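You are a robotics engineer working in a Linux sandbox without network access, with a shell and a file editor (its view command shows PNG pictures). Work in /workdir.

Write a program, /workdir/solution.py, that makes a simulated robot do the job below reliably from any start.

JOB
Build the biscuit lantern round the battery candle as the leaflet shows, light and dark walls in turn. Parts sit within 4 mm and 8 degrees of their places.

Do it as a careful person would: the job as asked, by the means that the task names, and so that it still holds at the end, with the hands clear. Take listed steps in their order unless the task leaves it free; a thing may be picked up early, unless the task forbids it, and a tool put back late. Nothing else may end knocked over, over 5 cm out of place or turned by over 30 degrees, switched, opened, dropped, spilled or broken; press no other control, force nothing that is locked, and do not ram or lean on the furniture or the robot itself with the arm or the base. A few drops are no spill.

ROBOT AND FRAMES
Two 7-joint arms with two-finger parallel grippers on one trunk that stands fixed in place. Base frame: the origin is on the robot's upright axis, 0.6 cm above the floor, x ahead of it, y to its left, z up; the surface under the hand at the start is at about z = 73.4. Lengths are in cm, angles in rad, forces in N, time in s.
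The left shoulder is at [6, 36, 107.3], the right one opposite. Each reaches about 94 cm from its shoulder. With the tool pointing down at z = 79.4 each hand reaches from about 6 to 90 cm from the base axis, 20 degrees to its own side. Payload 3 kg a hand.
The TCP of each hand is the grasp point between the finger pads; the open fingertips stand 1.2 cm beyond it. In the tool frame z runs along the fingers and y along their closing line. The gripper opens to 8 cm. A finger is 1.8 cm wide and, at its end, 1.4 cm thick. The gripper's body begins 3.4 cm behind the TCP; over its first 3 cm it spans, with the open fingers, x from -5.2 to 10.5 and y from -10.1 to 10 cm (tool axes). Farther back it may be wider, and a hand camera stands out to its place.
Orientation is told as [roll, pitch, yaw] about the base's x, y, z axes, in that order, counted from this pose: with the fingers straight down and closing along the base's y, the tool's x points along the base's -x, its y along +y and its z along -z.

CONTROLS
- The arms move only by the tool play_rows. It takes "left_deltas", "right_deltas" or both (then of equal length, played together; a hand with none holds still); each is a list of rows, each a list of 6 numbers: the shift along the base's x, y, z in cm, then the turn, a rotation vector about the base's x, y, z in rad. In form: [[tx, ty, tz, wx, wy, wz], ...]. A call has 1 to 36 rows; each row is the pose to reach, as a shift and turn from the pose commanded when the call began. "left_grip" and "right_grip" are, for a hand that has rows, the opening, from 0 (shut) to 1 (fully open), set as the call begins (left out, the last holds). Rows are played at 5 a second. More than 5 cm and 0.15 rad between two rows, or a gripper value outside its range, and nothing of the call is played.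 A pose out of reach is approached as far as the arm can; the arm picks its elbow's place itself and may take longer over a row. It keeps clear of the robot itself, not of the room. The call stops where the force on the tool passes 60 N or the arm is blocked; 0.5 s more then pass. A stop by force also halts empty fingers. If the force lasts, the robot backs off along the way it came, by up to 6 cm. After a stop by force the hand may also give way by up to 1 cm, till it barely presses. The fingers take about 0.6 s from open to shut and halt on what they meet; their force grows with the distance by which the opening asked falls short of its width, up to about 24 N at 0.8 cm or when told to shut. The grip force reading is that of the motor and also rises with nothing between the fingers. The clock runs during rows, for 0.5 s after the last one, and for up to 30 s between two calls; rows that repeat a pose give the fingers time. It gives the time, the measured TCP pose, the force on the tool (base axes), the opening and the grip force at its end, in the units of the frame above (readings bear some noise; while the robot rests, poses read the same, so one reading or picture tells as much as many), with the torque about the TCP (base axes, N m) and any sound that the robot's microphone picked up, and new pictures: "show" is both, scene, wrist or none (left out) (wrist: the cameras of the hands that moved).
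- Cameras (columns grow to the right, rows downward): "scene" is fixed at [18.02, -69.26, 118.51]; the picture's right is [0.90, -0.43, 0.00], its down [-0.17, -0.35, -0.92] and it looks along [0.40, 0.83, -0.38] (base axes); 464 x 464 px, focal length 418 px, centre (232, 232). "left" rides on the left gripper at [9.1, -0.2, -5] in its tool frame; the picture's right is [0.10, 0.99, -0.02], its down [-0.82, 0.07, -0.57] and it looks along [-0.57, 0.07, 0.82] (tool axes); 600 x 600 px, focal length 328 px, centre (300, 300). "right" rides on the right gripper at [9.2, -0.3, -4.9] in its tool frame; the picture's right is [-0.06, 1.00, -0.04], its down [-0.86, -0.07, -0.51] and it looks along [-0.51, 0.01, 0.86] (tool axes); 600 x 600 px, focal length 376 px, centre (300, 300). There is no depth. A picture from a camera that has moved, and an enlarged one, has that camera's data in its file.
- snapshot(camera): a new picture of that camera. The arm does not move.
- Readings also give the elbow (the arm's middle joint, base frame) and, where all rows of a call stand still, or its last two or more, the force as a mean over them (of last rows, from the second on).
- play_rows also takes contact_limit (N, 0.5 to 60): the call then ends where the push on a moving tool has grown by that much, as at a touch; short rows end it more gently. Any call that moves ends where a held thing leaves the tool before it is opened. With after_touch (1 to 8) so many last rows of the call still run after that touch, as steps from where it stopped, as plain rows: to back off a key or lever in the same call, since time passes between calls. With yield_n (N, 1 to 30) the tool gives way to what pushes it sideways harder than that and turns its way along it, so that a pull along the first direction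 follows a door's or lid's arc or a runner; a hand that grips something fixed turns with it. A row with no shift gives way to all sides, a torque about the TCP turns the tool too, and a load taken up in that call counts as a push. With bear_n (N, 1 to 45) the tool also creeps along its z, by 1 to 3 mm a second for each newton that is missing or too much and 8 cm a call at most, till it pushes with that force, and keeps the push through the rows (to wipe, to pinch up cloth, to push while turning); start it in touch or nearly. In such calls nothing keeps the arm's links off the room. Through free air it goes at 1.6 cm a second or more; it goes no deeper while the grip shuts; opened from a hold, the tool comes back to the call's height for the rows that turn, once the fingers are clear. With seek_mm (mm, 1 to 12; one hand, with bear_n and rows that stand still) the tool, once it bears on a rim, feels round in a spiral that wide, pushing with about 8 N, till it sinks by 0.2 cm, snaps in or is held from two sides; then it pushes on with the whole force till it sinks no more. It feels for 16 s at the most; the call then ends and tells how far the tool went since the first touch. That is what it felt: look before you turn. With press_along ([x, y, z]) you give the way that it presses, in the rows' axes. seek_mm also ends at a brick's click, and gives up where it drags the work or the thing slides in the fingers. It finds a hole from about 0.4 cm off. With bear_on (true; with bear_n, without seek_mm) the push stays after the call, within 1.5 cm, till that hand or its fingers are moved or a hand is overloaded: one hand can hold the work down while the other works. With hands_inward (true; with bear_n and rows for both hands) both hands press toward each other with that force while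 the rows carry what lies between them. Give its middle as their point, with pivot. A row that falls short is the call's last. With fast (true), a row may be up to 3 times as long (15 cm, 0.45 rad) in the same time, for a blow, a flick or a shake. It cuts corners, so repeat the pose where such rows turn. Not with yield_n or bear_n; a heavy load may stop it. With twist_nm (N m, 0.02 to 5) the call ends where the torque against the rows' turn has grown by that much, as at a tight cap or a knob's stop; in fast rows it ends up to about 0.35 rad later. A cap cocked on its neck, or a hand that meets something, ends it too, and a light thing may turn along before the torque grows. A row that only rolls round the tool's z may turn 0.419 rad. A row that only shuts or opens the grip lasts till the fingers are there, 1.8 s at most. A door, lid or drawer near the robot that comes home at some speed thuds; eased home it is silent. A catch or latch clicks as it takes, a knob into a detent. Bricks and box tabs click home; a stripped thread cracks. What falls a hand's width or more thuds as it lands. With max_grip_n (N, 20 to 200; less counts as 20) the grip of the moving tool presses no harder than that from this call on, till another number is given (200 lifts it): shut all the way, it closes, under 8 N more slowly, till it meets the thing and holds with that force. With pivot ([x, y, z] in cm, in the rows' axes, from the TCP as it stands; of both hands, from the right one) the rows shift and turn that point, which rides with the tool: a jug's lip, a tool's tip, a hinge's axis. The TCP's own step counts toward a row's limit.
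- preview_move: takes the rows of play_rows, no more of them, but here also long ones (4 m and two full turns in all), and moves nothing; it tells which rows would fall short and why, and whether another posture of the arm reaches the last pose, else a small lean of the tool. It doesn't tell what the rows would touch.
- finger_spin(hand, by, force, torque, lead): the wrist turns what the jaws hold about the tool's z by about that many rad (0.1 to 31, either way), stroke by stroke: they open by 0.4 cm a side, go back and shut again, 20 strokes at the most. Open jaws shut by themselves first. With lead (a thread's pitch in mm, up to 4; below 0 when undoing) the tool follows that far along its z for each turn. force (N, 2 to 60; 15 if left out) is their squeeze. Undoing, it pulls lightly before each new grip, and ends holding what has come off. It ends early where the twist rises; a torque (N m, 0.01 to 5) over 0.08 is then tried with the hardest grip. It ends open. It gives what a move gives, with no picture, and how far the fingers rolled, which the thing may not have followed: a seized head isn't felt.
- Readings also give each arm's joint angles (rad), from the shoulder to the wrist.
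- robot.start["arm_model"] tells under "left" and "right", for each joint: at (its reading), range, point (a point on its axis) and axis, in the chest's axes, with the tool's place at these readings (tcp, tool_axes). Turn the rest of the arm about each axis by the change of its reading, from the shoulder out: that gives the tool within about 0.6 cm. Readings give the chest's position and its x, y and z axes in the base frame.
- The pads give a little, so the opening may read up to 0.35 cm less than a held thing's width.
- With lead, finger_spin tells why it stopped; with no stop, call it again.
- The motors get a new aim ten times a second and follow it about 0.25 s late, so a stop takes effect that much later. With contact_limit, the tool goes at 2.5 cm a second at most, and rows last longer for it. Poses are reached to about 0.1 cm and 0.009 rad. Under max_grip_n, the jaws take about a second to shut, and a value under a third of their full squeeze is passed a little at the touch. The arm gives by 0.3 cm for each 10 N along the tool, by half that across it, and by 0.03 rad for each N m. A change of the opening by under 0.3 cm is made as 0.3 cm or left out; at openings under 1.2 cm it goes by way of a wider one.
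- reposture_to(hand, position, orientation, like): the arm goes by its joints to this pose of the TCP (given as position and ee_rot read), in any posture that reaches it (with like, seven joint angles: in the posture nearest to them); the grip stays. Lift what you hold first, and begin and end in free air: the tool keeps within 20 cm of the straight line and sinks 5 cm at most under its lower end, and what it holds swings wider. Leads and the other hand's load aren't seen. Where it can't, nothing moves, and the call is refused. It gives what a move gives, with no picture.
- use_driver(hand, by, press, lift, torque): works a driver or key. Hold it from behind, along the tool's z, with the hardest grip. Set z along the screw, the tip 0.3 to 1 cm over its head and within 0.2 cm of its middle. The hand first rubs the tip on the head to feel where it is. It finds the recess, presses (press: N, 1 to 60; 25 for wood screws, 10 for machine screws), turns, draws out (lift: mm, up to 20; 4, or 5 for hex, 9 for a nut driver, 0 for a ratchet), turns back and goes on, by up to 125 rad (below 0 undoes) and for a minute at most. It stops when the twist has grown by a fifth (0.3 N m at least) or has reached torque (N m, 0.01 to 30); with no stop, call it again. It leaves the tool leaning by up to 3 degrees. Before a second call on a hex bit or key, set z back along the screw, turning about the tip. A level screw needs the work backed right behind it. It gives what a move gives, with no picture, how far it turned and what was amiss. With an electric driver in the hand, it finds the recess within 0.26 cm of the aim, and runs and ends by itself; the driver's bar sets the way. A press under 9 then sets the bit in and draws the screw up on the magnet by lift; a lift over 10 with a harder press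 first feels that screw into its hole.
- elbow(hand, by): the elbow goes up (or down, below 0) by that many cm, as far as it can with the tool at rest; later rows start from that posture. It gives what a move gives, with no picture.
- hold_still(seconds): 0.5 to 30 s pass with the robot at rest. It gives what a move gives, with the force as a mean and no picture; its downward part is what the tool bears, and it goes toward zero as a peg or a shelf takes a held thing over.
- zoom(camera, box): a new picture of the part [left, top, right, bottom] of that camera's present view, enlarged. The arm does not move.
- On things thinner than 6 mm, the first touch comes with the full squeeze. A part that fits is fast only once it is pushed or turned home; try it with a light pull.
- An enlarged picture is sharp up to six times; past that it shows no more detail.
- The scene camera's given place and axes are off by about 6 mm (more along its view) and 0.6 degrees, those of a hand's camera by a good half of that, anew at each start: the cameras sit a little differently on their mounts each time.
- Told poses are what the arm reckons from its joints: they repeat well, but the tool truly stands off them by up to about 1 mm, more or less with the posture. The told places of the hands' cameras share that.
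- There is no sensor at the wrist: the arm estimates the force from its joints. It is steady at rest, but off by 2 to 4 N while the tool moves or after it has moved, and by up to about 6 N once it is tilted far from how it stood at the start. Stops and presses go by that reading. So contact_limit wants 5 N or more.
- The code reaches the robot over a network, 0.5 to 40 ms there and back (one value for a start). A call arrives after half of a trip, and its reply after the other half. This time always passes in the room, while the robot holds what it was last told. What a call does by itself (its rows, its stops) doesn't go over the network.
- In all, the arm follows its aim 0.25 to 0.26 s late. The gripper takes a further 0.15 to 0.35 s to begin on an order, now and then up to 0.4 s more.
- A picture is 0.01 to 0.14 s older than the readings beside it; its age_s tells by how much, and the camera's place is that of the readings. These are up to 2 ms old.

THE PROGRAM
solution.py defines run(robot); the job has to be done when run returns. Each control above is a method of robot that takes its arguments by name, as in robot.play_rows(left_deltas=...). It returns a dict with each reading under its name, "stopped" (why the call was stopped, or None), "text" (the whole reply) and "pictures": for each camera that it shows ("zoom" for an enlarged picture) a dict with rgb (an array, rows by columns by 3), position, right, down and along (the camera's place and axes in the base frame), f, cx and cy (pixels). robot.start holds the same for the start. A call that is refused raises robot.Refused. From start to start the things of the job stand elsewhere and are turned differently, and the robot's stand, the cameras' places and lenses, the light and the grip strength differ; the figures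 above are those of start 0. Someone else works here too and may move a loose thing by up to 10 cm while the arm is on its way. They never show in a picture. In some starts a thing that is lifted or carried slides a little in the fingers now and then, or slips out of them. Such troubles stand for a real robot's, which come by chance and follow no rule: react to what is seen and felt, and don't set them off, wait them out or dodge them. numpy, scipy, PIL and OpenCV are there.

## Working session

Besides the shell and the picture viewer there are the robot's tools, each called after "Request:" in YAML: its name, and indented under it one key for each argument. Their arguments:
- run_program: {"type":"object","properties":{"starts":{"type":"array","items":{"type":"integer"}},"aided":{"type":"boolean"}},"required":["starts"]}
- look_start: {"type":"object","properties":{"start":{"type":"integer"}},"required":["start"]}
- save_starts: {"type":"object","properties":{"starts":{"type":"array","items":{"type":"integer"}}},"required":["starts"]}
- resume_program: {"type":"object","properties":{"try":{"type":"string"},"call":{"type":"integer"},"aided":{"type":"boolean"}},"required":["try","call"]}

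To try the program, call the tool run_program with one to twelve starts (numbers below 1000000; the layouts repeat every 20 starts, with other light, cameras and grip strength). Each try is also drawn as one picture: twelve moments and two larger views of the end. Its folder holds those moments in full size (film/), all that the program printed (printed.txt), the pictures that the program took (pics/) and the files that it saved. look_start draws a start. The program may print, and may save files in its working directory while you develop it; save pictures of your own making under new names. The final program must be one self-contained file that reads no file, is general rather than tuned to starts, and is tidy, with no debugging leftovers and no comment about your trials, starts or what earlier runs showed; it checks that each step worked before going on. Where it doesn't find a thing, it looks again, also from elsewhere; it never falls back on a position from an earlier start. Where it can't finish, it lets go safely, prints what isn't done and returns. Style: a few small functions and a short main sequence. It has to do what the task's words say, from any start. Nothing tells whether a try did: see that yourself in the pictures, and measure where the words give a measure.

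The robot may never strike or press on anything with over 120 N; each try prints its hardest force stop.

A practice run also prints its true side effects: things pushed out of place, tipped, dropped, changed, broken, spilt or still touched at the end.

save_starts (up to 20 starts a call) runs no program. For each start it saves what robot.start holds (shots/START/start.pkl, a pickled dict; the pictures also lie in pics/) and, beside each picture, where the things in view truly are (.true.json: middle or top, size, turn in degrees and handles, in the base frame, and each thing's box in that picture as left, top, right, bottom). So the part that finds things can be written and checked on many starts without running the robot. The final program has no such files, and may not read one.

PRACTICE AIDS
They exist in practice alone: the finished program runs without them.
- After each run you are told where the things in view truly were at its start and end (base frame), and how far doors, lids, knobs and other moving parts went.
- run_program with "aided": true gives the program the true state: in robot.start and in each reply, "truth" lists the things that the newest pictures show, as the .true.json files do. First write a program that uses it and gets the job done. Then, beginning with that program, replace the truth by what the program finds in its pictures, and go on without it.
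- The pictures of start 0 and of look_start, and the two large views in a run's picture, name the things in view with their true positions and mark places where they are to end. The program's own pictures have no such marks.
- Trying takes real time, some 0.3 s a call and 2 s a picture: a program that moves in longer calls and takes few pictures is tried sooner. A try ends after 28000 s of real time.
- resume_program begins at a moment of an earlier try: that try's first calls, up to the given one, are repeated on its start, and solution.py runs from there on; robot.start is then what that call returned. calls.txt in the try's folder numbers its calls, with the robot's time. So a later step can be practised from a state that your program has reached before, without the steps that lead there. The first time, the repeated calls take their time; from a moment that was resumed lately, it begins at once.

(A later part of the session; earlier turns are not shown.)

View /workdir/runs/028_start855/film.png

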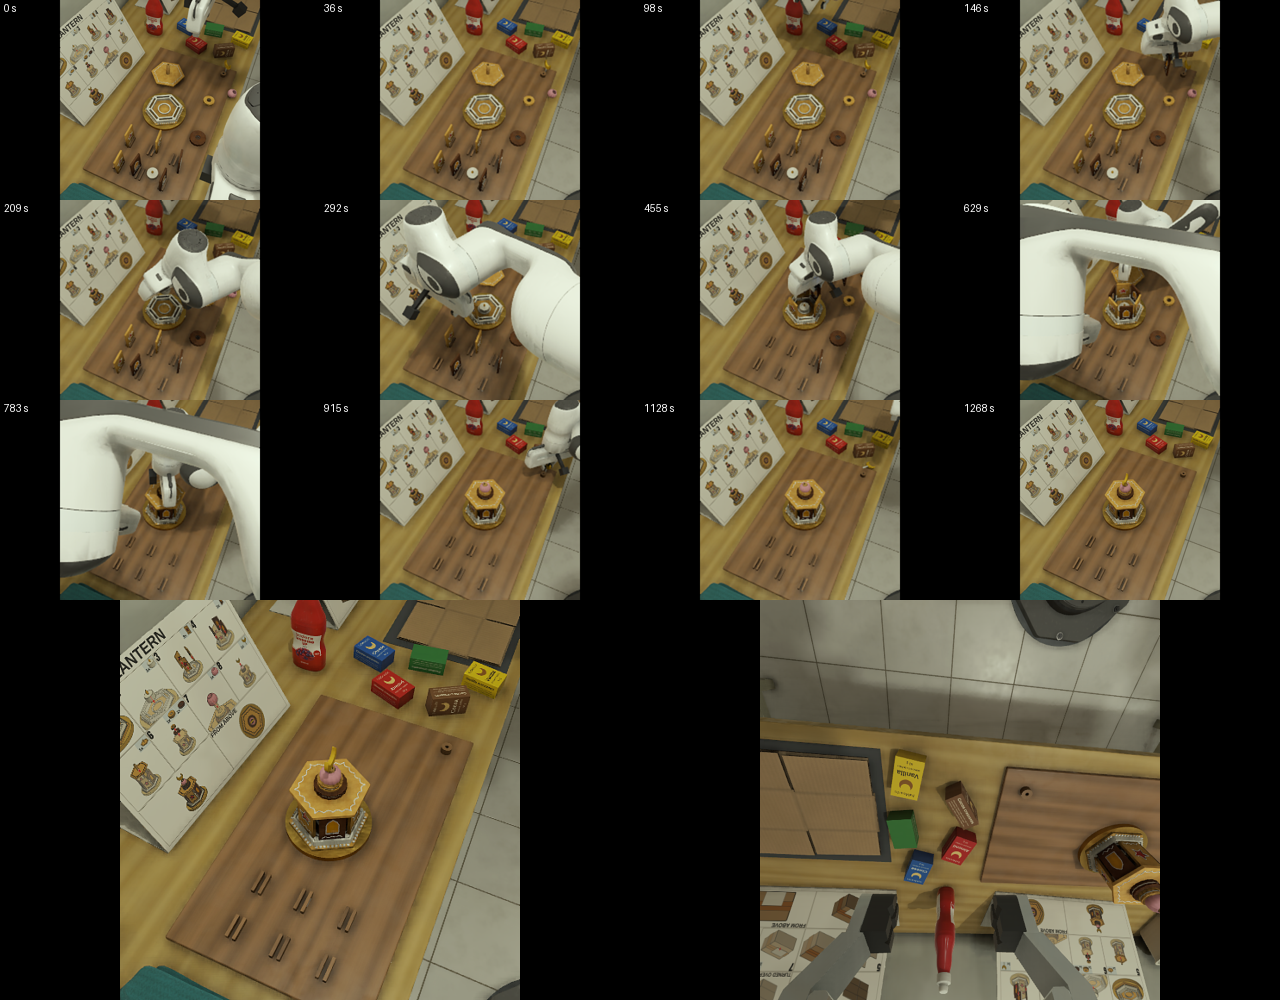

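```bash
cd /workdir && ./build.sh && wc -l solution.py src/*.py && cat src/a_geometry.py src/b_parts.py src/c_vision.py
```

```text
  1418 solution.py
   130 src/a_geometry.py
   102 src/b_parts.py
   117 src/c_vision.py
   101 src/d_find.py
   224 src/e_arm.py
    81 src/f_setup.py
   181 src/g_bench.py
   147 src/h_plan.py
   335 src/i_job.py
  2836 total
import contextlib
import copy
import functools
import itertools
from collections import Counter
from dataclasses import dataclass

import cv2
import numpy as np
from numpy.linalg import inv, norm
from scipy import ndimage, optimize
from scipy.spatial import cKDTree
from scipy.spatial.transform import Rotation

X, Y, Z = np.eye(3)
DOWN = np.diag([-1.0, 1, -1, 1])
TABLE = 73.4


class Trouble(Exception):
    """A step did not go as planned."""


# ---------------------------------------------------------------- geometry

def frame(shift=(0, 0, 0), turn=(0, 0, 0)):
    """4 x 4 pose from a shift and a rotation vector, or a stack of poses from stacks of them."""
    shift, turn = np.broadcast_arrays(np.asarray(shift, float), np.asarray(turn, float))
    pose = np.zeros(shift.shape[:-1] + (4, 4))
    pose[..., :3, :3] = Rotation.from_rotvec(turn.reshape(-1, 3).copy()).as_matrix().reshape(shift.shape + (3,))
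    pose[..., :3, 3], pose[..., 3, 3] = shift, 1
    return pose


def turn_of(pose):
    return Rotation.from_matrix(pose[..., :3, :3].reshape(-1, 3, 3)).as_rotvec().reshape(pose.shape[:-2] + (3,))


def twist_of(pose):
    return np.r_[pose[:3, 3], turn_of(pose)]


def moved(pose, points):
    return np.asarray(points) @ np.swapaxes(pose[..., :3, :3], -1, -2) + pose[..., None, :3, 3]


def raised(pose, height):
    return frame(np.multiply.outer(height, Z)) @ pose


def spun(angle, axis=Z):
    return frame(turn=np.multiply.outer(angle, axis))


def unit(vectors):
    return vectors / np.maximum(norm(vectors, axis=-1, keepdims=True), 1e-9)


def swing(a, b):
    """Shortest rotation vector that takes the direction a to b."""
    axis = np.cross(a, b)
    return unit(axis) * np.arctan2(norm(axis, axis=-1), np.sum(a * b, axis=-1))[..., None]


def circle(count):
    return np.arange(count) * 2 * np.pi / count


def lathe(profile, sides=32):
    """Vertex grid of a solid turned from an anticlockwise (radius, height) outline; a flat faces x."""
    radius, height = np.array(profile, float).T[:, :, None]
    angle = (np.arange(sides + 1) + 0.5) * 2 * np.pi / sides
    radius = radius / np.cos(np.pi / sides)
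    return np.stack([radius * np.cos(angle), radius * np.sin(angle), height + 0 * angle], axis=-1)


def box(low, high):
    low, high = np.array(low, float), np.array(high, float)
    return (lathe([(0, -1), (1, -1), (1, 1), (0, 1)], 4) + 1) / 2 * (high - low) + low


class Shape:
    """Solids as triangles, points on their edges (with the two faces' normals) and points on their faces."""

    def __init__(self, *grids, spacing=0.25):
        triangles, edges, skin = [], [], []
        for solid, grid in enumerate(grids):
            a, b = grid[:, :-1], grid[:, 1:]
            c, d = np.roll(b, -1, axis=0), np.roll(a, -1, axis=0)
            normals = unit(np.cross(c - a, d - b))
            for i, j in np.argwhere(norm(normals, axis=-1) > 0.5):
                p, q, r, s, normal = a[i, j], b[i, j], c[i, j], d[i, j], normals[i, j]
                triangles += [(p, q, r), (p, r, s)]
                for end, other in (q, normals[i - 1, j]), (s, normals[i, j - 1]):
                    edges += [(p + t * (end - p), unit(end - p), normal, other)
                              for t in self.steps(norm(end - p), spacing)]
                skin += [np.r_[(p + u * (q - p)) * (1 - v) + (s + u * (r - s)) * v, normal, solid]
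                         for v in self.steps(norm(s - p), spacing)
                         for u in self.steps(norm((q - p) * (1 - v) + (r - s) * v), spacing)]
        self.triangles, self.edges, self.skin = np.array(triangles), np.array(edges), np.array(skin)
        self.corners = np.unique(self.triangles.reshape(-1, 3).round(4), axis=0)
        self.points = np.vstack([self.corners, self.edges[:, 0], self.skin[:, :3]])
        self.middle = (self.corners.min(axis=0) + self.corners.max(axis=0)) / 2
        self.radius = norm(self.corners - self.middle, axis=1).max()

    @staticmethod
    def steps(length, spacing):
        count = int(np.ceil(length / spacing - 1e-6))
        return (np.arange(count) + 0.5) / max(count, 1)

    def outline(self, pose, eye, screens=()):
        """Edge points that show from eye, and the edges' directions there."""
        point, along, first, second = np.swapaxes(self.edges, 0, 1)
        sight = moved(inv(pose), [eye]) - point
        facing = np.sum(first * sight, axis=1) > 0, np.sum(second * sight, axis=1) > 0
        rim = facing[0] != facing[1]
        crease = (np.sum(first * second, axis=1) < 0.3) | (abs((first - second) @ pose[2, :3]) > 0.55)
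        keep = np.flatnonzero(rim | crease & facing[0])
        keep = keep[~hidden(eye, moved(pose, point[keep]), np.vstack([moved(pose, self.triangles), *screens]))]
        return point[keep], along[keep]


def hidden(eye, points, triangles):
    """Which points lie behind one of the triangles, seen from eye."""
    corners = triangles - eye
    sides = np.cross(np.roll(corners, -1, axis=1), np.roll(corners, -2, axis=1))
    volume = np.sum(sides[:, 0] * corners[:, 0], axis=1)
    real = abs(volume) > 1e-4
    u, v, w = np.float32(sides[real] / volume[real, None, None]).swapaxes(0, 1) @ np.float32(points - eye).T
    return ((u >= 0) & (v >= 0) & (w >= 0) & (u + v + w > 1.002)).any(axis=0)


# ---------------------------------------------------------------- the kit (cm, at scale 1; z = 0 is a part's foot)

FLOOR, RAIL, SLOT, WALL_HEIGHT = 1.82, 3.0, 4.8, 8.77
BOARD_MIDDLE, BOARD_HALF, BOARD_THICKNESS = np.array([-2, 0]), np.array([17.5, 31]), 1.2
PLUG, DECK, TUBE, RING_HEIGHT = 0.8, 1.4, 6.6, 1.3
CEILING = FLOOR + WALL_HEIGHT - 0.68


def disc(radius, low, high, sides=32):
    return lathe([(0, low), (radius, low), (radius, high), (0, high)], sides)


def ring(radius):
    return [lathe([(0.85, 0), (radius - 0.06, 0), (radius, 0.06), (radius, 1.24), (radius - 0.06, 1.3), (0.85, 1.3)])]


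def crescent():
    angle = np.linspace(-1, 1, 25)[:, None]
    outer = 1.98 * (np.sin(2.26 * angle) * X - np.cos(2.26 * angle) * Z) + 4.78 * Z
    inner = 1.54 * (np.sin(1.71 * angle) * X - np.cos(1.71 * angle) * Z) + 5.78 * Z
    return [np.array([outer + 0.34 * Y, outer - 0.34 * Y, inner - 0.34 * Y, inner + 0.34 * Y]), disc(0.28, 0, 2.8, 12)]


def edge_grips(heights, slants):
    """Grips across a flat part's edges, at these slants in its plane, and also askew for when it lies tilted."""
    return [(height, 1.5 - 1.8 * abs(skew), spun(slant, Y) @ spun(circle(2) + np.pi / 2 + skew),
             2 + 6 * abs(skew) + 2 * abs(slant))
            for skew in (0, 0.2, -0.2, 0.35, -0.35) for slant in slants for height in heights]


WALL = [box((-2.29, -0.3, 0), (2.29, 0.3, WALL_HEIGHT))]
SOLIDS = {
    "holders": [box((x + side - 0.3, y - 2, 0), (x + side + 0.3, y + 2, 1.4))
                for x in (-10.4, -2.6, 5.2) for y in (16.4, 25) for side in (-0.66, 0.66)]
    + [disc(1.1, 0, 1.4, 12) + [-14.5, -26.5, 0]],
    "base": [lathe([(5.135, FLOOR), (5.608, FLOOR), (5.608, RAIL), (5.305, RAIL), (5.135, 2.83)], 6),
             lathe([(3.992, FLOOR), (4.468, FLOOR), (4.468, 2.84), (4.308, RAIL), (3.992, RAIL)], 6),
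             lathe([(1.915, FLOOR), (2.353, FLOOR), (2.353, 2.39), (2.04, 2.39), (1.915, 2.265)]),
             disc(6.39, 1.19, FLOOR, 6), disc(8, 0, 1.19, 48)],
    "candle": [lathe([(0, 0), (1.8, 0), (1.8, 1.74), (1.72, 1.82), (0, 1.82)]),
               lathe([(0, 1.82), (0.22, 1.82), (0.4, 2.4), (0.28, 2.95), (0.05, 3.5), (0, 3.5)], 12)],
    "star wall": WALL,
    "arch wall": WALL,
    "roof": [disc(5.99, PLUG, DECK, 6), disc(4.3, 0, PLUG, 6),
             lathe([(0.35, DECK), (0.7, DECK), (0.7, 6.48), (0.58, TUBE), (0.43, TUBE), (0.35, 6.5)], 20)],
    "large ring": ring(2.8),
    "small ring": ring(2.1),
    "dome": [lathe([(0.83, 0), (1.66, 0), (1.77, 0.55), (1.73, 1.15), (1.48, 1.75), (1.1, 2.2), (0.83, 2.2)])],
    "crescent": crescent(),
}
# Colour of a face that looks up: log of green against white, of red against green, of green against blue.
TONES = {"base": (-0.1, 0.02, 0.02), "candle": (-0.18, 0.03, 0.05), "star wall": (-0.45, 0.28, 0.67),
         "arch wall": (-1.33, 0.43, 0.45), "roof": (-0.44, 0.25, 0.64), "large ring": (-1.37, 0.43, 0.43),
         "small ring": (-0.4, 0.25, 0.64), "dome": (-0.47, 0.35, -0.08), "crescent": (-0.29, 0.26, 1.22)}
# Grips: height on the part, how much higher the fingers may still take it, the hand's headings, how awkward it is.
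ROUND, FACES = spun(circle(24)), spun(circle(2))
WALL_GRIPS = [(7.8, 0.4, FACES, 0), (7, 1.2, FACES, 1), (4.4, 1.6, FACES, 1.5),
              *edge_grips([7.5, 6, 4.4, 2.8, 1.3], [0])]
RING_GRIPS = [(0.65, 1.3, ROUND, 0)]
GRIPS = {"candle": [(1.9, 0.6, ROUND, 0), (2.3, 0.2, ROUND, 0), (0.9, 0.4, ROUND, 0)],
         "star wall": WALL_GRIPS, "arch wall": WALL_GRIPS, "roof": [(4.6, 1.0, ROUND, 0)],
         "large ring": RING_GRIPS, "small ring": RING_GRIPS, "dome": [(0.75, 1.05, ROUND, 0)],
         "crescent": [(4.1, 0.4, FACES, 0), (4.1, 1.2, FACES, 1.5), *edge_grips([4.78], [0, 0.4, -0.4, 0.8, -0.8])]}
# Seats: the place on the base, how many headings count, how deep the part goes in, how far it may slide home by itself.
SEATS = {"candle": ((FLOOR + 0.08) * Z, 24, 0.5, 0.1),
         "star wall": (FLOOR * Z - SLOT * X, 3, RAIL - FLOOR, 0.1),
         "arch wall": (FLOOR * Z + SLOT * X, 3, RAIL - FLOOR, 0.1),
         "roof": (CEILING * Z, 6, 0.68, 0.1),
         "large ring": ((CEILING + DECK) * Z, 24, TUBE - DECK, 1.1),
         "small ring": ((CEILING + DECK + RING_HEIGHT) * Z, 24, TUBE - DECK - RING_HEIGHT, 1.1),
         "dome": ((CEILING + DECK + 2 * RING_HEIGHT) * Z, 24, TUBE - DECK - 2 * RING_HEIGHT, 1.1),
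         "crescent": ((CEILING + TUBE - 2.3) * Z, 1, 2.3, 0.6)}
WALLS = "star wall", "arch wall"
# The flat parts, on how many sides they can lie, and the crescent's tilt when it rests on its rim and its stem's tip.
FLAT, EDGEWISE = {"star wall": 4, "arch wall": 4, "crescent": 2}, 1.2
STEPS = ["candle"] + 3 * ["star wall"] + 3 * ["arch wall"] + ["roof", "large ring", "small ring", "dome", "crescent"]


@dataclass(eq=False)
class Thing:
    kind: str
    shape: Shape
    pose: np.ndarray

    @property
    def middle(self):
        return moved(self.pose, [self.shape.middle])[0]

    @property
    def capsized(self):
        """Whether it is the dome on its head, which one hand alone cannot right."""
        return self.kind == "dome" and self.pose[2, 2] < -0.5

    def turned_over(self):
        return Thing(self.kind, self.shape, self.pose @ frame(2 * self.shape.middle, np.pi * Y))

    def give(self, pivot, amounts):
        """Six twists (columns) that shift it along the pivot's axes and turn it about them by these amounts."""
        axes, lever = pivot[:3, :3], (self.pose - pivot)[:3, 3]
        return np.block([[axes, np.cross(axes.T, lever).T], [0 * axes, axes]]) * amounts


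# ---------------------------------------------------------------- seeing

class View:
    """One picture with its camera's pose and white, and the triangles of the hands that screen it."""

    def __init__(self, picture, pose, white, screens):
        self.rgb = np.asarray(picture["rgb"], np.float32)
        self.pose, self.f = pose, picture["f"]
        self.centre = np.array([picture["cx"], picture["cy"]]) - 0.5
        self.white, self.screens = white, screens

    def project(self, points):
        local = (points - self.pose[:3, 3]) @ self.pose[:3, :3]
        return local[..., :2] / np.maximum(local[..., 2:], 0.1) * self.f + self.centre

    def shows(self, pixels):
        return ((pixels > 2) & (pixels < len(self.rgb) - 3)).all(axis=-1)

    def colours(self, pixels):
        """Colours at these pixels, as shares of white."""
        grid = pixels.reshape(len(pixels), -1, 2).astype(np.float32)
        found = cv2.remap(self.rgb, grid, None, cv2.INTER_LINEAR, borderMode=cv2.BORDER_REPLICATE)
        return found.reshape(pixels.shape[:-1] + (3,)) / self.white.astype(np.float32)

    def edge_field(self, pixels, faint):
        """Strength (0 to 1) and doubled direction of the edges on this grid of pixels, as complex numbers."""
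        flat = np.sqrt(self.colours(pixels))
        vivid = 2 * flat - 1.4 * flat.mean(axis=2, keepdims=True)
        slope = (cv2.Sobel(vivid, -1, 0, 1) + 1j * cv2.Sobel(vivid, -1, 1, 0)) / 4
        return -np.sum(slope ** 2, axis=2) / (np.sum(abs(slope) ** 2, axis=2) + faint ** 2)


def edge_profiles(view, shape, pose, step, span, screens):
    """Contrast across each visible model edge, in steps (cm), and how a small motion of the part shifts that edge."""
    point, along = shape.outline(pose, view.pose[:3, 3], view.screens + list(screens))
    keep = np.flatnonzero(view.shows(view.project(moved(pose, point))))
    if len(keep) < 8:
        return np.zeros((0, 2 * span + 1)), np.zeros((0, 6))
    keep = keep[::1 + len(keep) // 500]
    point, along = moved(pose, point[keep]), along[keep] @ pose[:3, :3].T
    pixel = view.project(point)
    scale = view.f / np.mean((point - view.pose[:3, 3]) @ view.pose[:3, 2])
    tangent = unit(view.project(point + 0.01 * along) - pixel)
    normal = tangent[:, ::-1] * [1, -1]
    motions = [X, Y, Z] + [np.cross(axis, point - pose[:3, 3]) for axis in (X, Y, Z)]
    shifts = [np.sum((view.project(point + 1e-3 * m) - pixel) * normal, axis=1) / scale / 1e-3 for m in motions]

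    def strip(offset):
        across = (np.arange(-span, span + 1) * step * scale + offset)[:, None, None] * normal[:, None, None]
        beside = np.linspace(-1, 1, 4)[:, None] * np.clip(0.08 * scale, 1, 4) * tangent[:, None, None]
        return view.colours(pixel[:, None, None] + across + beside).mean(axis=2)

    half = max(0.7 * step * scale, 1.2)
    change = np.sqrt(strip(half)) - np.sqrt(strip(-half))
    return norm(2 * change - 1.4 * change.mean(axis=2, keepdims=True), axis=2), np.array(shifts).T


def nudged(pose, twist):
    """The pose shifted, and turned about its own origin, in base axes."""
    return frame(pose[:3, 3] + twist[:3], twist[3:]) @ frame(-pose[:3, 3]) @ pose


def best_twist(support, shifts, start, spread):
    """Random search for the motion that puts most edges on their support; unit is the allowed give."""
    rng = np.random.default_rng(0)
    rows, span = np.arange(len(support)), support.shape[1] // 2
    best, cover = start, np.eye(6) * spread ** 2
    for count in 3000, 700, 700, 700:
        trials = np.vstack([best, rng.multivariate_normal(best, cover, count)])
        index = np.clip(np.rint((trials - start) @ shifts.T), -span, span).astype(int) + span
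        score = support[rows, index].mean(axis=1) - 0.002 * np.sum(trials ** 2, axis=1)
        elite = trials[np.argsort(-score)[:25]]
        best, cover = elite[0], np.cov(elite.T) * 0.7
    return best


def fit(shape, pose, views, give, screens=(), steps=(0.1, 0.05, 0.025, 0.012, 0.012)):
    """Pose that lays the model's edges on those in the pictures, and the share of edges that are met.

    give: six twists (columns, or their diagonal) by which the pose may well be off."""
    give, x, quality = np.diag(give) if np.ndim(give) == 1 else give, np.zeros(6), 0.0
    for stage, step in enumerate(steps):
        span = 24 if stage == 0 else 12
        found = [edge_profiles(view, shape, nudged(pose, give @ x), step, span, screens) for view in views]
        contrast, shifts = np.vstack([f[0] for f in found]), np.vstack([f[1] for f in found]) @ give / step
        if len(contrast) == 0:
            return pose, 0.0
        support = contrast ** 2 / (contrast ** 2 + 0.05 ** 2)
        if step > 0.02:
            spread = min(1.0, span / 3 / np.sqrt(np.mean(np.sum(shifts ** 2, axis=1))))
            x = best_twist(ndimage.gaussian_filter1d(support, 0.8, axis=1), shifts, x, spread)
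            continue
        offsets, rows = np.arange(-span, span + 1), np.arange(len(contrast))
        contrast = ndimage.gaussian_filter1d(contrast, 1, axis=1)
        peaks = (contrast == ndimage.maximum_filter1d(contrast, 3, axis=1)) * (abs(offsets) < span) * support
        index = np.argmax(peaks * np.exp(-(offsets / 7) ** 2), axis=1)
        wanted = offsets[index] + shifts @ x
        for _ in range(8):
            weight = peaks[rows, index] / (1 + ((wanted - shifts @ x) / 2.5) ** 2)
            x = np.linalg.solve(shifts.T * weight @ shifts + 40 * np.eye(6), shifts.T * weight @ wanted)
        quality = np.mean(peaks[rows, index] * (abs(wanted - shifts @ x) < 7))
    return nudged(pose, give @ x), quality


def upside_down(wall, scale, views):
    """Whether the line of white icing that marks a wall's foot shows at the top of its model."""
    band = np.mgrid[-1.8:1.8:37j, 0.3:1, 1.2:2:9j].reshape(3, -1).T
    band, white = band[abs(band[:, 0]) > 0.9], np.zeros(2)
    for view in views:
        sight = unit(moved(inv(wall.pose), [view.pose[:3, 3]])[0])
        foot = band * [1, np.sign(sight[1]), 1]
        ends = np.array([foot, WALL_HEIGHT * Z + foot * [1, 1, -1]]) * scale
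        blue = view.colours(view.project(moved(wall.pose, ends)))[..., 2]
        white += sight[1] ** 2 * np.ptp(np.percentile(blue, [30, 90], axis=1), axis=0)
    return white[1] > 1.3 * white[0]
```

```bash
cd /workdir && cat src/d_find.py src/e_arm.py
```

```text
def alike(kind, colours, upness=1.0):
    """How near these colours are to that of the kind, on faces that look up by so much."""
    tone = np.log(colours + 0.02) @ [[0, 1, 0], [1, -1, 1], [0, 0, -1]] + 0.75 * (1 - upness) * X
    misses = (np.minimum(tone, 1.35) - TONES[kind]) / [0.55, 0.12, 0.14 + 0.12 * abs(TONES[kind][2])]
    return np.exp(-0.5 * np.sum(misses ** 2, axis=-1)).astype(np.float32)


def likeness(kind, shape, pose, views):
    """Share of the part's faces that show in its colour."""
    skin = shape.skin[shape.skin[:, 6] == 0]
    skin = skin[::1 + len(skin) // 300]
    points, normals = moved(pose, skin[:, :3]), skin[:, 3:6] @ pose[:3, :3].T
    met, seen = 0, 1e-9
    for view in views:
        sight, pixels = view.pose[:3, 3] - points, view.project(points)
        area = np.maximum(np.sum(normals * sight, axis=1), 0) / norm(sight, axis=1) ** 3 * view.shows(pixels)
        met, seen = met + area @ alike(kind, view.colours(pixels), normals[:, 2:]), seen + area.sum()
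    return met / seen


class Survey:
    """Pictures laid over each other on level sheets above the board; things are sharp on the sheet at their height."""
    CELL = np.array([0.2, 0.2, 0.4])

    def __init__(self, views, board):
        self.views, self.board, self.sheets = views, board, {}
        self.grid = np.mgrid[-140:115, -200:200, 0:1].T[0].swapaxes(0, 1) * self.CELL

    def sheet(self, level):
        """Mean colours and mean field of edges."""
        if level not in self.sheets:
            points = moved(self.board, self.grid + level * self.CELL * Z)
            colours, field, cover = 0, 0, 1e-12
            for view in self.views:
                pixels = view.project(points)
                weight = view.shows(pixels) / np.sum((points - view.pose[:3, 3]) ** 2, axis=2) ** 2
                field = field + weight * view.edge_field(pixels, 0.07)
                colours, cover = colours + weight[..., None] * np.sqrt(view.colours(pixels)), cover + weight
            self.sheets[level] = np.float32(colours / cover[..., None]) ** 2, np.complex64(field / cover)
        return self.sheets[level]

    def match(self, shape, rest, edges, stain):
        """How well the part's top outline and colour are met at each cell, with the part posed as rest."""
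        def some(rows, count):
            return np.rint(np.random.default_rng(0).permutation(rows)[:count]).astype(int)

        point, along = shape.outline(rest, 500 * Z)
        along = along @ rest[:3, :3].T
        rim = some(np.c_[moved(rest, point) / self.CELL, np.arctan2(along[:, 1], along[:, 0]) * 8 / np.pi], 60)
        faces = some(moved(rest, shape.skin[shape.skin[:, 3:6] @ rest[2, :3] > 0.4, :3]) / self.CELL, 20)
        outline = sum(np.roll(edges(level, way % 8), (-i, -j), (0, 1)) for i, j, level, way in rim)
        colour = sum(np.roll(stain(level), (-i, -j), (0, 1)) for i, j, level in faces)
        return outline / len(rim) * np.sqrt(colour / len(faces))

    def peaks(self, kind, shape, poses, count):
        """Scores and poses of the best matches, one for a place, with the part in any of the poses at any cell."""
        edges = functools.lru_cache(64)(lambda level, way: np.float32((self.sheet(level)[1] / 1j ** (way / 2)).real))
        stain = functools.cache(lambda level: alike(kind, self.sheet(level)[0]))
        best, which = 0, 0
        for index, pose in enumerate(poses):
            score = self.match(shape, pose, edges, stain)
            best, which = np.maximum(best, score), np.where(score > best, index, which)
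        order = np.argsort(-(best * (best == ndimage.maximum_filter(best, 7))).ravel())[:count]
        return [(best[i, j], self.board @ frame(self.grid[i, j]) @ poses[which[i, j]])
                for i, j in zip(*np.unravel_index(order, best.shape))]


def rests(kind, shape, table, fallen):
    """Ways in which a part stands or leans on the board's edge, or else lies, with its middle over the origin."""
    if kind == "base":
        ways = [(0, circle(12) / 6, [0])]
    elif kind == "roof":
        ways = [(0.2 * X, circle(24), [table, 0])] if fallen else [(0, circle(12) / 6, [table, 0])]
    elif kind in FLAT and fallen:
        edgewise = (np.pi / 2 * Y, circle(36) / 2) if kind in WALLS else (EDGEWISE * Y, circle(36))
        ways = [(np.pi / 2 * X, circle(36), [table, 0, 0.8, 1.5]), (*edgewise, [table, 0])]
        ways += [(tilt * X, circle(24), [table]) for tilt in (0, 1.3, 1.85)]
        ways += [(tilt * X, circle(24), [0]) for tilt in (0.4, 0.7, 1.0, 1.3, 1.85)]
    elif kind in FLAT:
        ways = [(0, circle(24) / 2, [0])]
    elif fallen:
        ways = [(tilt * X, circle(12), [table, 0, 1.6]) for tilt in (0.3, 0.7, np.pi / 2, 1.9, 2.4)]
        ways += [(tilt * X, [0], np.arange(table, 3.5, 0.4)) for tilt in (0, np.pi)]
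    else:
        ways = [(0, [0], [table, 0]), (0.3 * X, circle(4), [table]), (0.6 * X, circle(4), [table])]
    turned = [(spun(heading) @ frame(turn=tilt) @ frame(-shape.middle), ground)
              for tilt, headings, grounds in ways for ground in grounds for heading in headings]
    return [raised(pose, ground - moved(pose, shape.corners)[:, 2].min()) for pose, ground in turned]


def level_outlines(views, middle):
    """Points, round the middle, on the outlines of whatever stands there: bent edges on which the views agree."""
    grid, found = np.mgrid[-14:14:0.2, -14:14:0.2, 0:1].T[0] + middle, []
    for height in np.arange(0.4, 11, 0.4):
        field = np.mean([view.edge_field(view.project(grid + height * Z), 0.03) for view in views], axis=0)
        lines, count = ndimage.label(abs(field) > 0.6, np.ones((3, 3)))
        length, *way = (ndimage.sum_labels(a, lines, range(count + 1)) for a in (abs(field), field.real, field.imag))
        found.append(grid[(lines > 0) & ((length - np.hypot(*way))[lines] > 8)] + height * Z)
    return np.vstack(found)


# ---------------------------------------------------------------- the arms

FINGER = Shape(box((-0.9, 0, -0.7), (0.9, 1.4, 1.2)), box((-1, 0.2, -3.4), (1, 2.4, -0.7)), spacing=0.8)
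PALM = Shape(box((-2.3, -10.2, -5), (2.3, 10.2, -3.4)), box((-5.4, -1.8, -8), (-2.3, 1.8, -3.9)), spacing=0.95)
WRIST = Shape(box((-3.2, -10.2, -9.7), (3.2, 10.2, -5)), disc(5, -28, -9.7, 8), spacing=2.5)
CAMERA = Shape(box((-1.9, -2, -3.4), (2.5, 2, 1.1)), box((-6, -0.8, -5), (-1.9, 0.8, -1)), spacing=1.0)
LINK = Shape(lathe([(0, -9), (8, -4.5), (8, 4.5), (0, 9)], 6), spacing=9)
TOUCH = 0.3


class Arm:
    """One arm with its gripper and hand camera."""

    def __init__(self, robot, side):
        self.robot, self.side, self.sign = robot, side, 1 if side == "left" else -1
        self.model = {key: np.array(value) for key, value in robot.start["arm_model"][side].items()}
        self.chest = np.array(robot.start["chest position"])
        self.shoulder = self.chest + self.model["point"][0]
        self.home = frame(self.shoulder + [36, 8 * self.sign, 0]) @ DOWN
        self.read(robot.start)
        picture = robot.start["pictures"][side]
        camera = frame(picture["position"])
        camera[:3, :3] = np.transpose([picture["right"], picture["down"], picture["along"]])
        self.mount = inv(self.pose) @ frame(camera[:3, 3], turn_of(camera))
        self.f, self.width, self.white = picture["f"], len(picture["rgb"]), np.full(3, 180.0)
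        self.aim, self.other, self.held, self.hold, self.source = self.pose, None, None, None, None
        self.rng = np.random.default_rng(0)

    def read(self, reply):
        turn = Rotation.from_euler("xyz", reply[self.side + "_ee_rot"]).as_rotvec()
        self.pose = frame(reply[self.side + "_position"], turn) @ DOWN
        self.joints = np.array(reply[self.side + "_joint angles"])
        self.gap, self.squeeze = reply[self.side + "_finger_gap"], reply[self.side + "_finger_force"]

    def points(self, gap):
        """Points all over the hand, in the tool's frame."""
        finger = FINGER.points + gap / 2 * Y
        return np.vstack([finger, finger * [1, -1, 1], PALM.points, WRIST.points, CAMERA.points + self.mount[:3, 3]])

    def screen(self, pose, gap):
        finger = FINGER.triangles + gap / 2 * Y
        return moved(pose, np.vstack([finger, finger * [1, -1, 1], PALM.triangles, WRIST.triangles]))

    def bearing(self, point):
        return np.arctan2(point[..., 1] - self.shoulder[1], point[..., 0] - self.shoulder[0])

    def split(self, pose):
        """Place, lean and heading of the tool; the heading is counted within the wrist's range."""
        lean = swing(-Z, pose[..., :3, 2])
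        middle = self.bearing(pose[..., :3, 3] - 20 * pose[..., :3, 2]) + self.sign * self.model["range"][6].mean()
        heading = (turn_of(frame(turn=-lean) @ pose @ DOWN)[..., 2] - middle + np.pi) % (2 * np.pi) - np.pi + middle
        return np.concatenate([pose[..., :3, 3], lean, heading[..., None]], axis=-1)

    def forward(self, joints):
        """Tool poses, and the joints' axes and places, for rows of joint angles."""
        pose, axes, points = frame(np.tile(self.chest, (len(joints), 1))), [], []
        for angle, axis, point in zip((joints - self.model["at"]).T, unit(self.model["axis"]), self.model["point"]):
            axes.append(pose[:, :3, :3] @ axis)
            points.append(moved(pose, [point])[:, 0])
            pose = pose @ frame(point, angle[:, None] * axis) @ frame(-point)
        tool = frame(self.model["tcp"])
        tool[:3, :3] = self.model["tool_axes"].T
        return pose @ tool, np.array(axes), np.array(points)

    def solve(self, poses):
        """Which poses are reached, elbow up and with room to spare, and points along the arm in each of them."""
        low, high = (self.model["range"] + [0.2, -0.2]).T
        low[3] = 0.85
        bearing = self.bearing(poses[:, :3, 3])
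        joints = np.tile([0, 0.4, 0, 1.7, 0, 1.0, 0], (len(poses), 1))
        joints[:, 0], joints[:, 6] = -self.sign * bearing, self.sign * (self.split(poses)[:, 6] - bearing)
        for _ in range(18):
            pose, axes, points = self.forward(joints)
            error = np.c_[(poses - pose)[:, :3, 3] / 30, turn_of(poses @ inv(pose))]
            jacobian = np.concatenate([np.cross(axes, pose[:, :3, 3] - points) / 30, axes], axis=2).transpose(1, 2, 0)
            jacobian[:, :, 2] *= 0.3
            back = jacobian.transpose(0, 2, 1)
            change = (back @ np.linalg.solve(jacobian @ back + 0.003 * np.eye(6), error[..., None]))[..., 0]
            joints = np.clip(joints + np.clip(change, -0.4, 0.4) * [1, 1, 0.3, 1, 1, 1, 1], low, high)
        hand = moved(poses, [[0, 0, -15], [0, 7, -6], [0, -7, -6], [7, 0, -6], [0, 0, 0]])
        limbs = np.concatenate([np.linspace(points[3], points[5], 6, axis=1), hand], axis=1)
        return norm(error, axis=1) < 0.003, limbs, joints

    def forearm(self, joints):
        """Points on the underside of the forearm and wrist, for rows of joint angles."""
        _, axes, points = self.forward(joints)
        sides = np.stack([unit(points[3] - points[5]), axes[5]], axis=1)
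        return points[5][:, None] + np.mgrid[-2:24:2.5, -12:13:3].reshape(2, -1).T @ sides - 6 * Z

    def path(self, stops, pace):
        """Poses, one for each row, from the first stop through the others at up to pace cm a row."""
        stops, rows = self.split(np.array(stops)), []
        for start, way in zip(stops, np.diff(stops, axis=0)):
            count = int(np.ceil(max(0.1, norm(way[:3]) / pace, (norm(way[3:6]) + abs(way[6])) / 0.14)))
            rows += [start + way * (i + 1) / count for i in range(count)]
        rows = np.array(rows)
        return frame(rows[:, :3], rows[:, 3:6]) @ spun(rows[:, 6]) @ DOWN

    def play(self, goals, pace, **options):
        """Go through the goals; gives the reason why they were not reached, or None."""
        for _ in range(4):
            reason = self.play_once(goals, pace, **options)
            if not (reason and "left the tool" in reason and (not self.held or self.grips())):
                break
        return reason

    def play_once(self, goals, pace, gap=None, **options):
        poses = self.path([self.aim, *goals], pace)
        if gap is not None:
            options[self.side + "_grip"] = float(np.clip(gap / 8, 0, 1))
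        for rows in np.array_split(poses, (len(poses) + 35) // 36):
            deltas = np.c_[(rows - self.aim)[:, :3, 3], turn_of(rows @ inv(self.aim))]
            reply = self.robot.play_rows(**{self.side + "_deltas": deltas.tolist()}, **options)
            self.read(reply)
            if self.held:
                self.held.pose = self.pose @ self.hold
            miss = twist_of(inv(rows[-1]) @ self.pose)
            if reply["stopped"] or norm(miss[:3]) > 0.5 or norm(miss[3:]) > 0.04:
                self.aim = self.pose
                return reply["stopped"] or "it fell short"
            self.aim = rows[-1] @ frame(0.2 * miss[:3], 0.2 * miss[3:])
        return None

    def move(self, *goals, pace=4.0, **options):
        reason = self.play(goals, pace, **options)
        if reason:
            raise Trouble(f"the {self.side} arm stopped: {reason}")

    def jaws(self, gap):
        rows = {self.side + "_deltas": [[0] * 6], self.side + "_grip": float(min(gap / 8, 1))}
        self.read(self.robot.play_rows(**rows))

    def feel(self, readings=4):
        """Mean squeeze of the jaws once they have come to rest."""
        forces = []
        for _ in range(readings):
            self.read(self.robot.hold_still(seconds=0.5))
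            forces.append(self.squeeze)
        return np.mean(forces[1:])

    def grips(self):
        return self.squeeze > 2 * TOUCH or self.feel(10) > TOUCH / 2

    def pinch(self, width, once):
        """Grip with a few newtons; gives whether the jaws bear on something of about this width.

        Jaws that stall more than half a millimetre from the opening asked squeeze hard, which crushes biscuit.
        A change of 0.22 cm is made as 0.3 cm, so they bear on the part without being asked to pass its width.
        With once, the first hold is kept, since the part would topple if it were let go."""
        if width < 1:
            return self.pinch_thin(width, once)
        self.jaws(width + (0.46 if once else 0.55))
        touched = np.inf
        for attempt in range(10):
            self.jaws(self.gap - 0.3)
            self.jaws(self.gap - 0.22)
            force = self.feel()
            if force > 0.6 and once or force > 1.7 - 0.08 * attempt and touched - self.gap < 0.06:
                return True
            if self.gap < 0.94 * width - 0.2:
                break
            touched = self.gap if force > 0.6 else np.inf
            self.jaws(self.gap + 0.5)
        return False

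    def poise(self, width):
        """The jaws close in fixed steps: stir them till they stand where these take them just past a thin part."""
        for stir in range(60):
            if abs((self.gap - width / 2 - 0.02) % 0.1 - 0.05) > 0.012 + 0.0004 * stir:
                self.jaws(self.rng.uniform(0.85, 0.95) if self.gap > 1.03 else self.rng.uniform(1.1, 1.19))
            elif self.gap < 1.3:
                self.jaws(1.6)
            else:
                return

    def pinch_thin(self, width, once):
        """As pinch, with jaws that have been poised; they are not stirred again round a part that would topple."""
        for enough in [TOUCH] * 4 if once else [1.0, 0.8, 0.6, 0.5, 0.4]:
            self.feel()
            self.jaws(max(width - 0.015, 0.57))
            if self.feel() > enough:
                return True
            self.jaws(1.6 if once else 1.15)
            if not once:
                self.jaws(0.95)
                self.poise(width)
        return False

    def picture(self, target=None, radius=None):
        """The hand camera's whole view, or an enlarged one of a ball round the target."""
        camera, window = self.pose @ self.mount, [0, 0, self.width, self.width]
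        if target is not None:
            local = moved(inv(camera), [target])[0]
            half = int(np.clip(radius * norm(local) / local[2] ** 2 * self.f, self.width / 12, self.width / 2))
            u, v = np.clip(local[:2] / local[2] * self.f + self.width / 2, half, self.width - half).astype(int).tolist()
            window = [u - half, v - half, u + half, v + half]
        picture = self.robot.zoom(camera=self.side, box=window)["pictures"]["zoom"]
        return View(picture, camera, self.white, [arm.screen(arm.pose, arm.gap) for arm in (self, self.other)])

    def facing(self, target, turned, distance):
        """Poses, turned so from pointing down, in which the camera sees the target clear of the fingers."""
        return frame(target) @ turned @ DOWN @ frame(-self.mount[:3, 3] - distance * unit(Z - 0.38 * X))

    def vantage(self, target, heading, distance, lean=0.0):
        """Reachable pose that shows the target to the camera; the tool leans outward as far as it has to."""
        across = np.cross(unit((target - self.shoulder) * [1, 1, 0]), Z)
        poses = self.facing(target, spun(np.arange(lean, 1.0, 0.1), across) @ spun(heading), distance)
        return poses[np.argmax(self.solve(poses)[0])]

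    def park(self):
        """Go aside, and take the elbow-up posture again if the arm has strayed from it."""
        if norm(self.aim - self.home) > 1:
            self.play([raised(self.aim, max(0, self.home[2, 3] - self.aim[2, 3] - 8))], 4)
            if self.play([self.home], 4) or abs(self.joints[2]) > 0.4:
                self.reposture(self.home)

    def reposture(self, pose):
        angles = Rotation.from_matrix((pose @ DOWN)[:3, :3]).as_euler("xyz")
        with contextlib.suppress(self.robot.Refused):
            self.read(self.robot.reposture_to(hand=self.side, position=pose[:3, 3].tolist(),
                                              orientation=angles.tolist(), like=self.solve(pose[None])[2][0].tolist()))
            self.aim = self.pose
```

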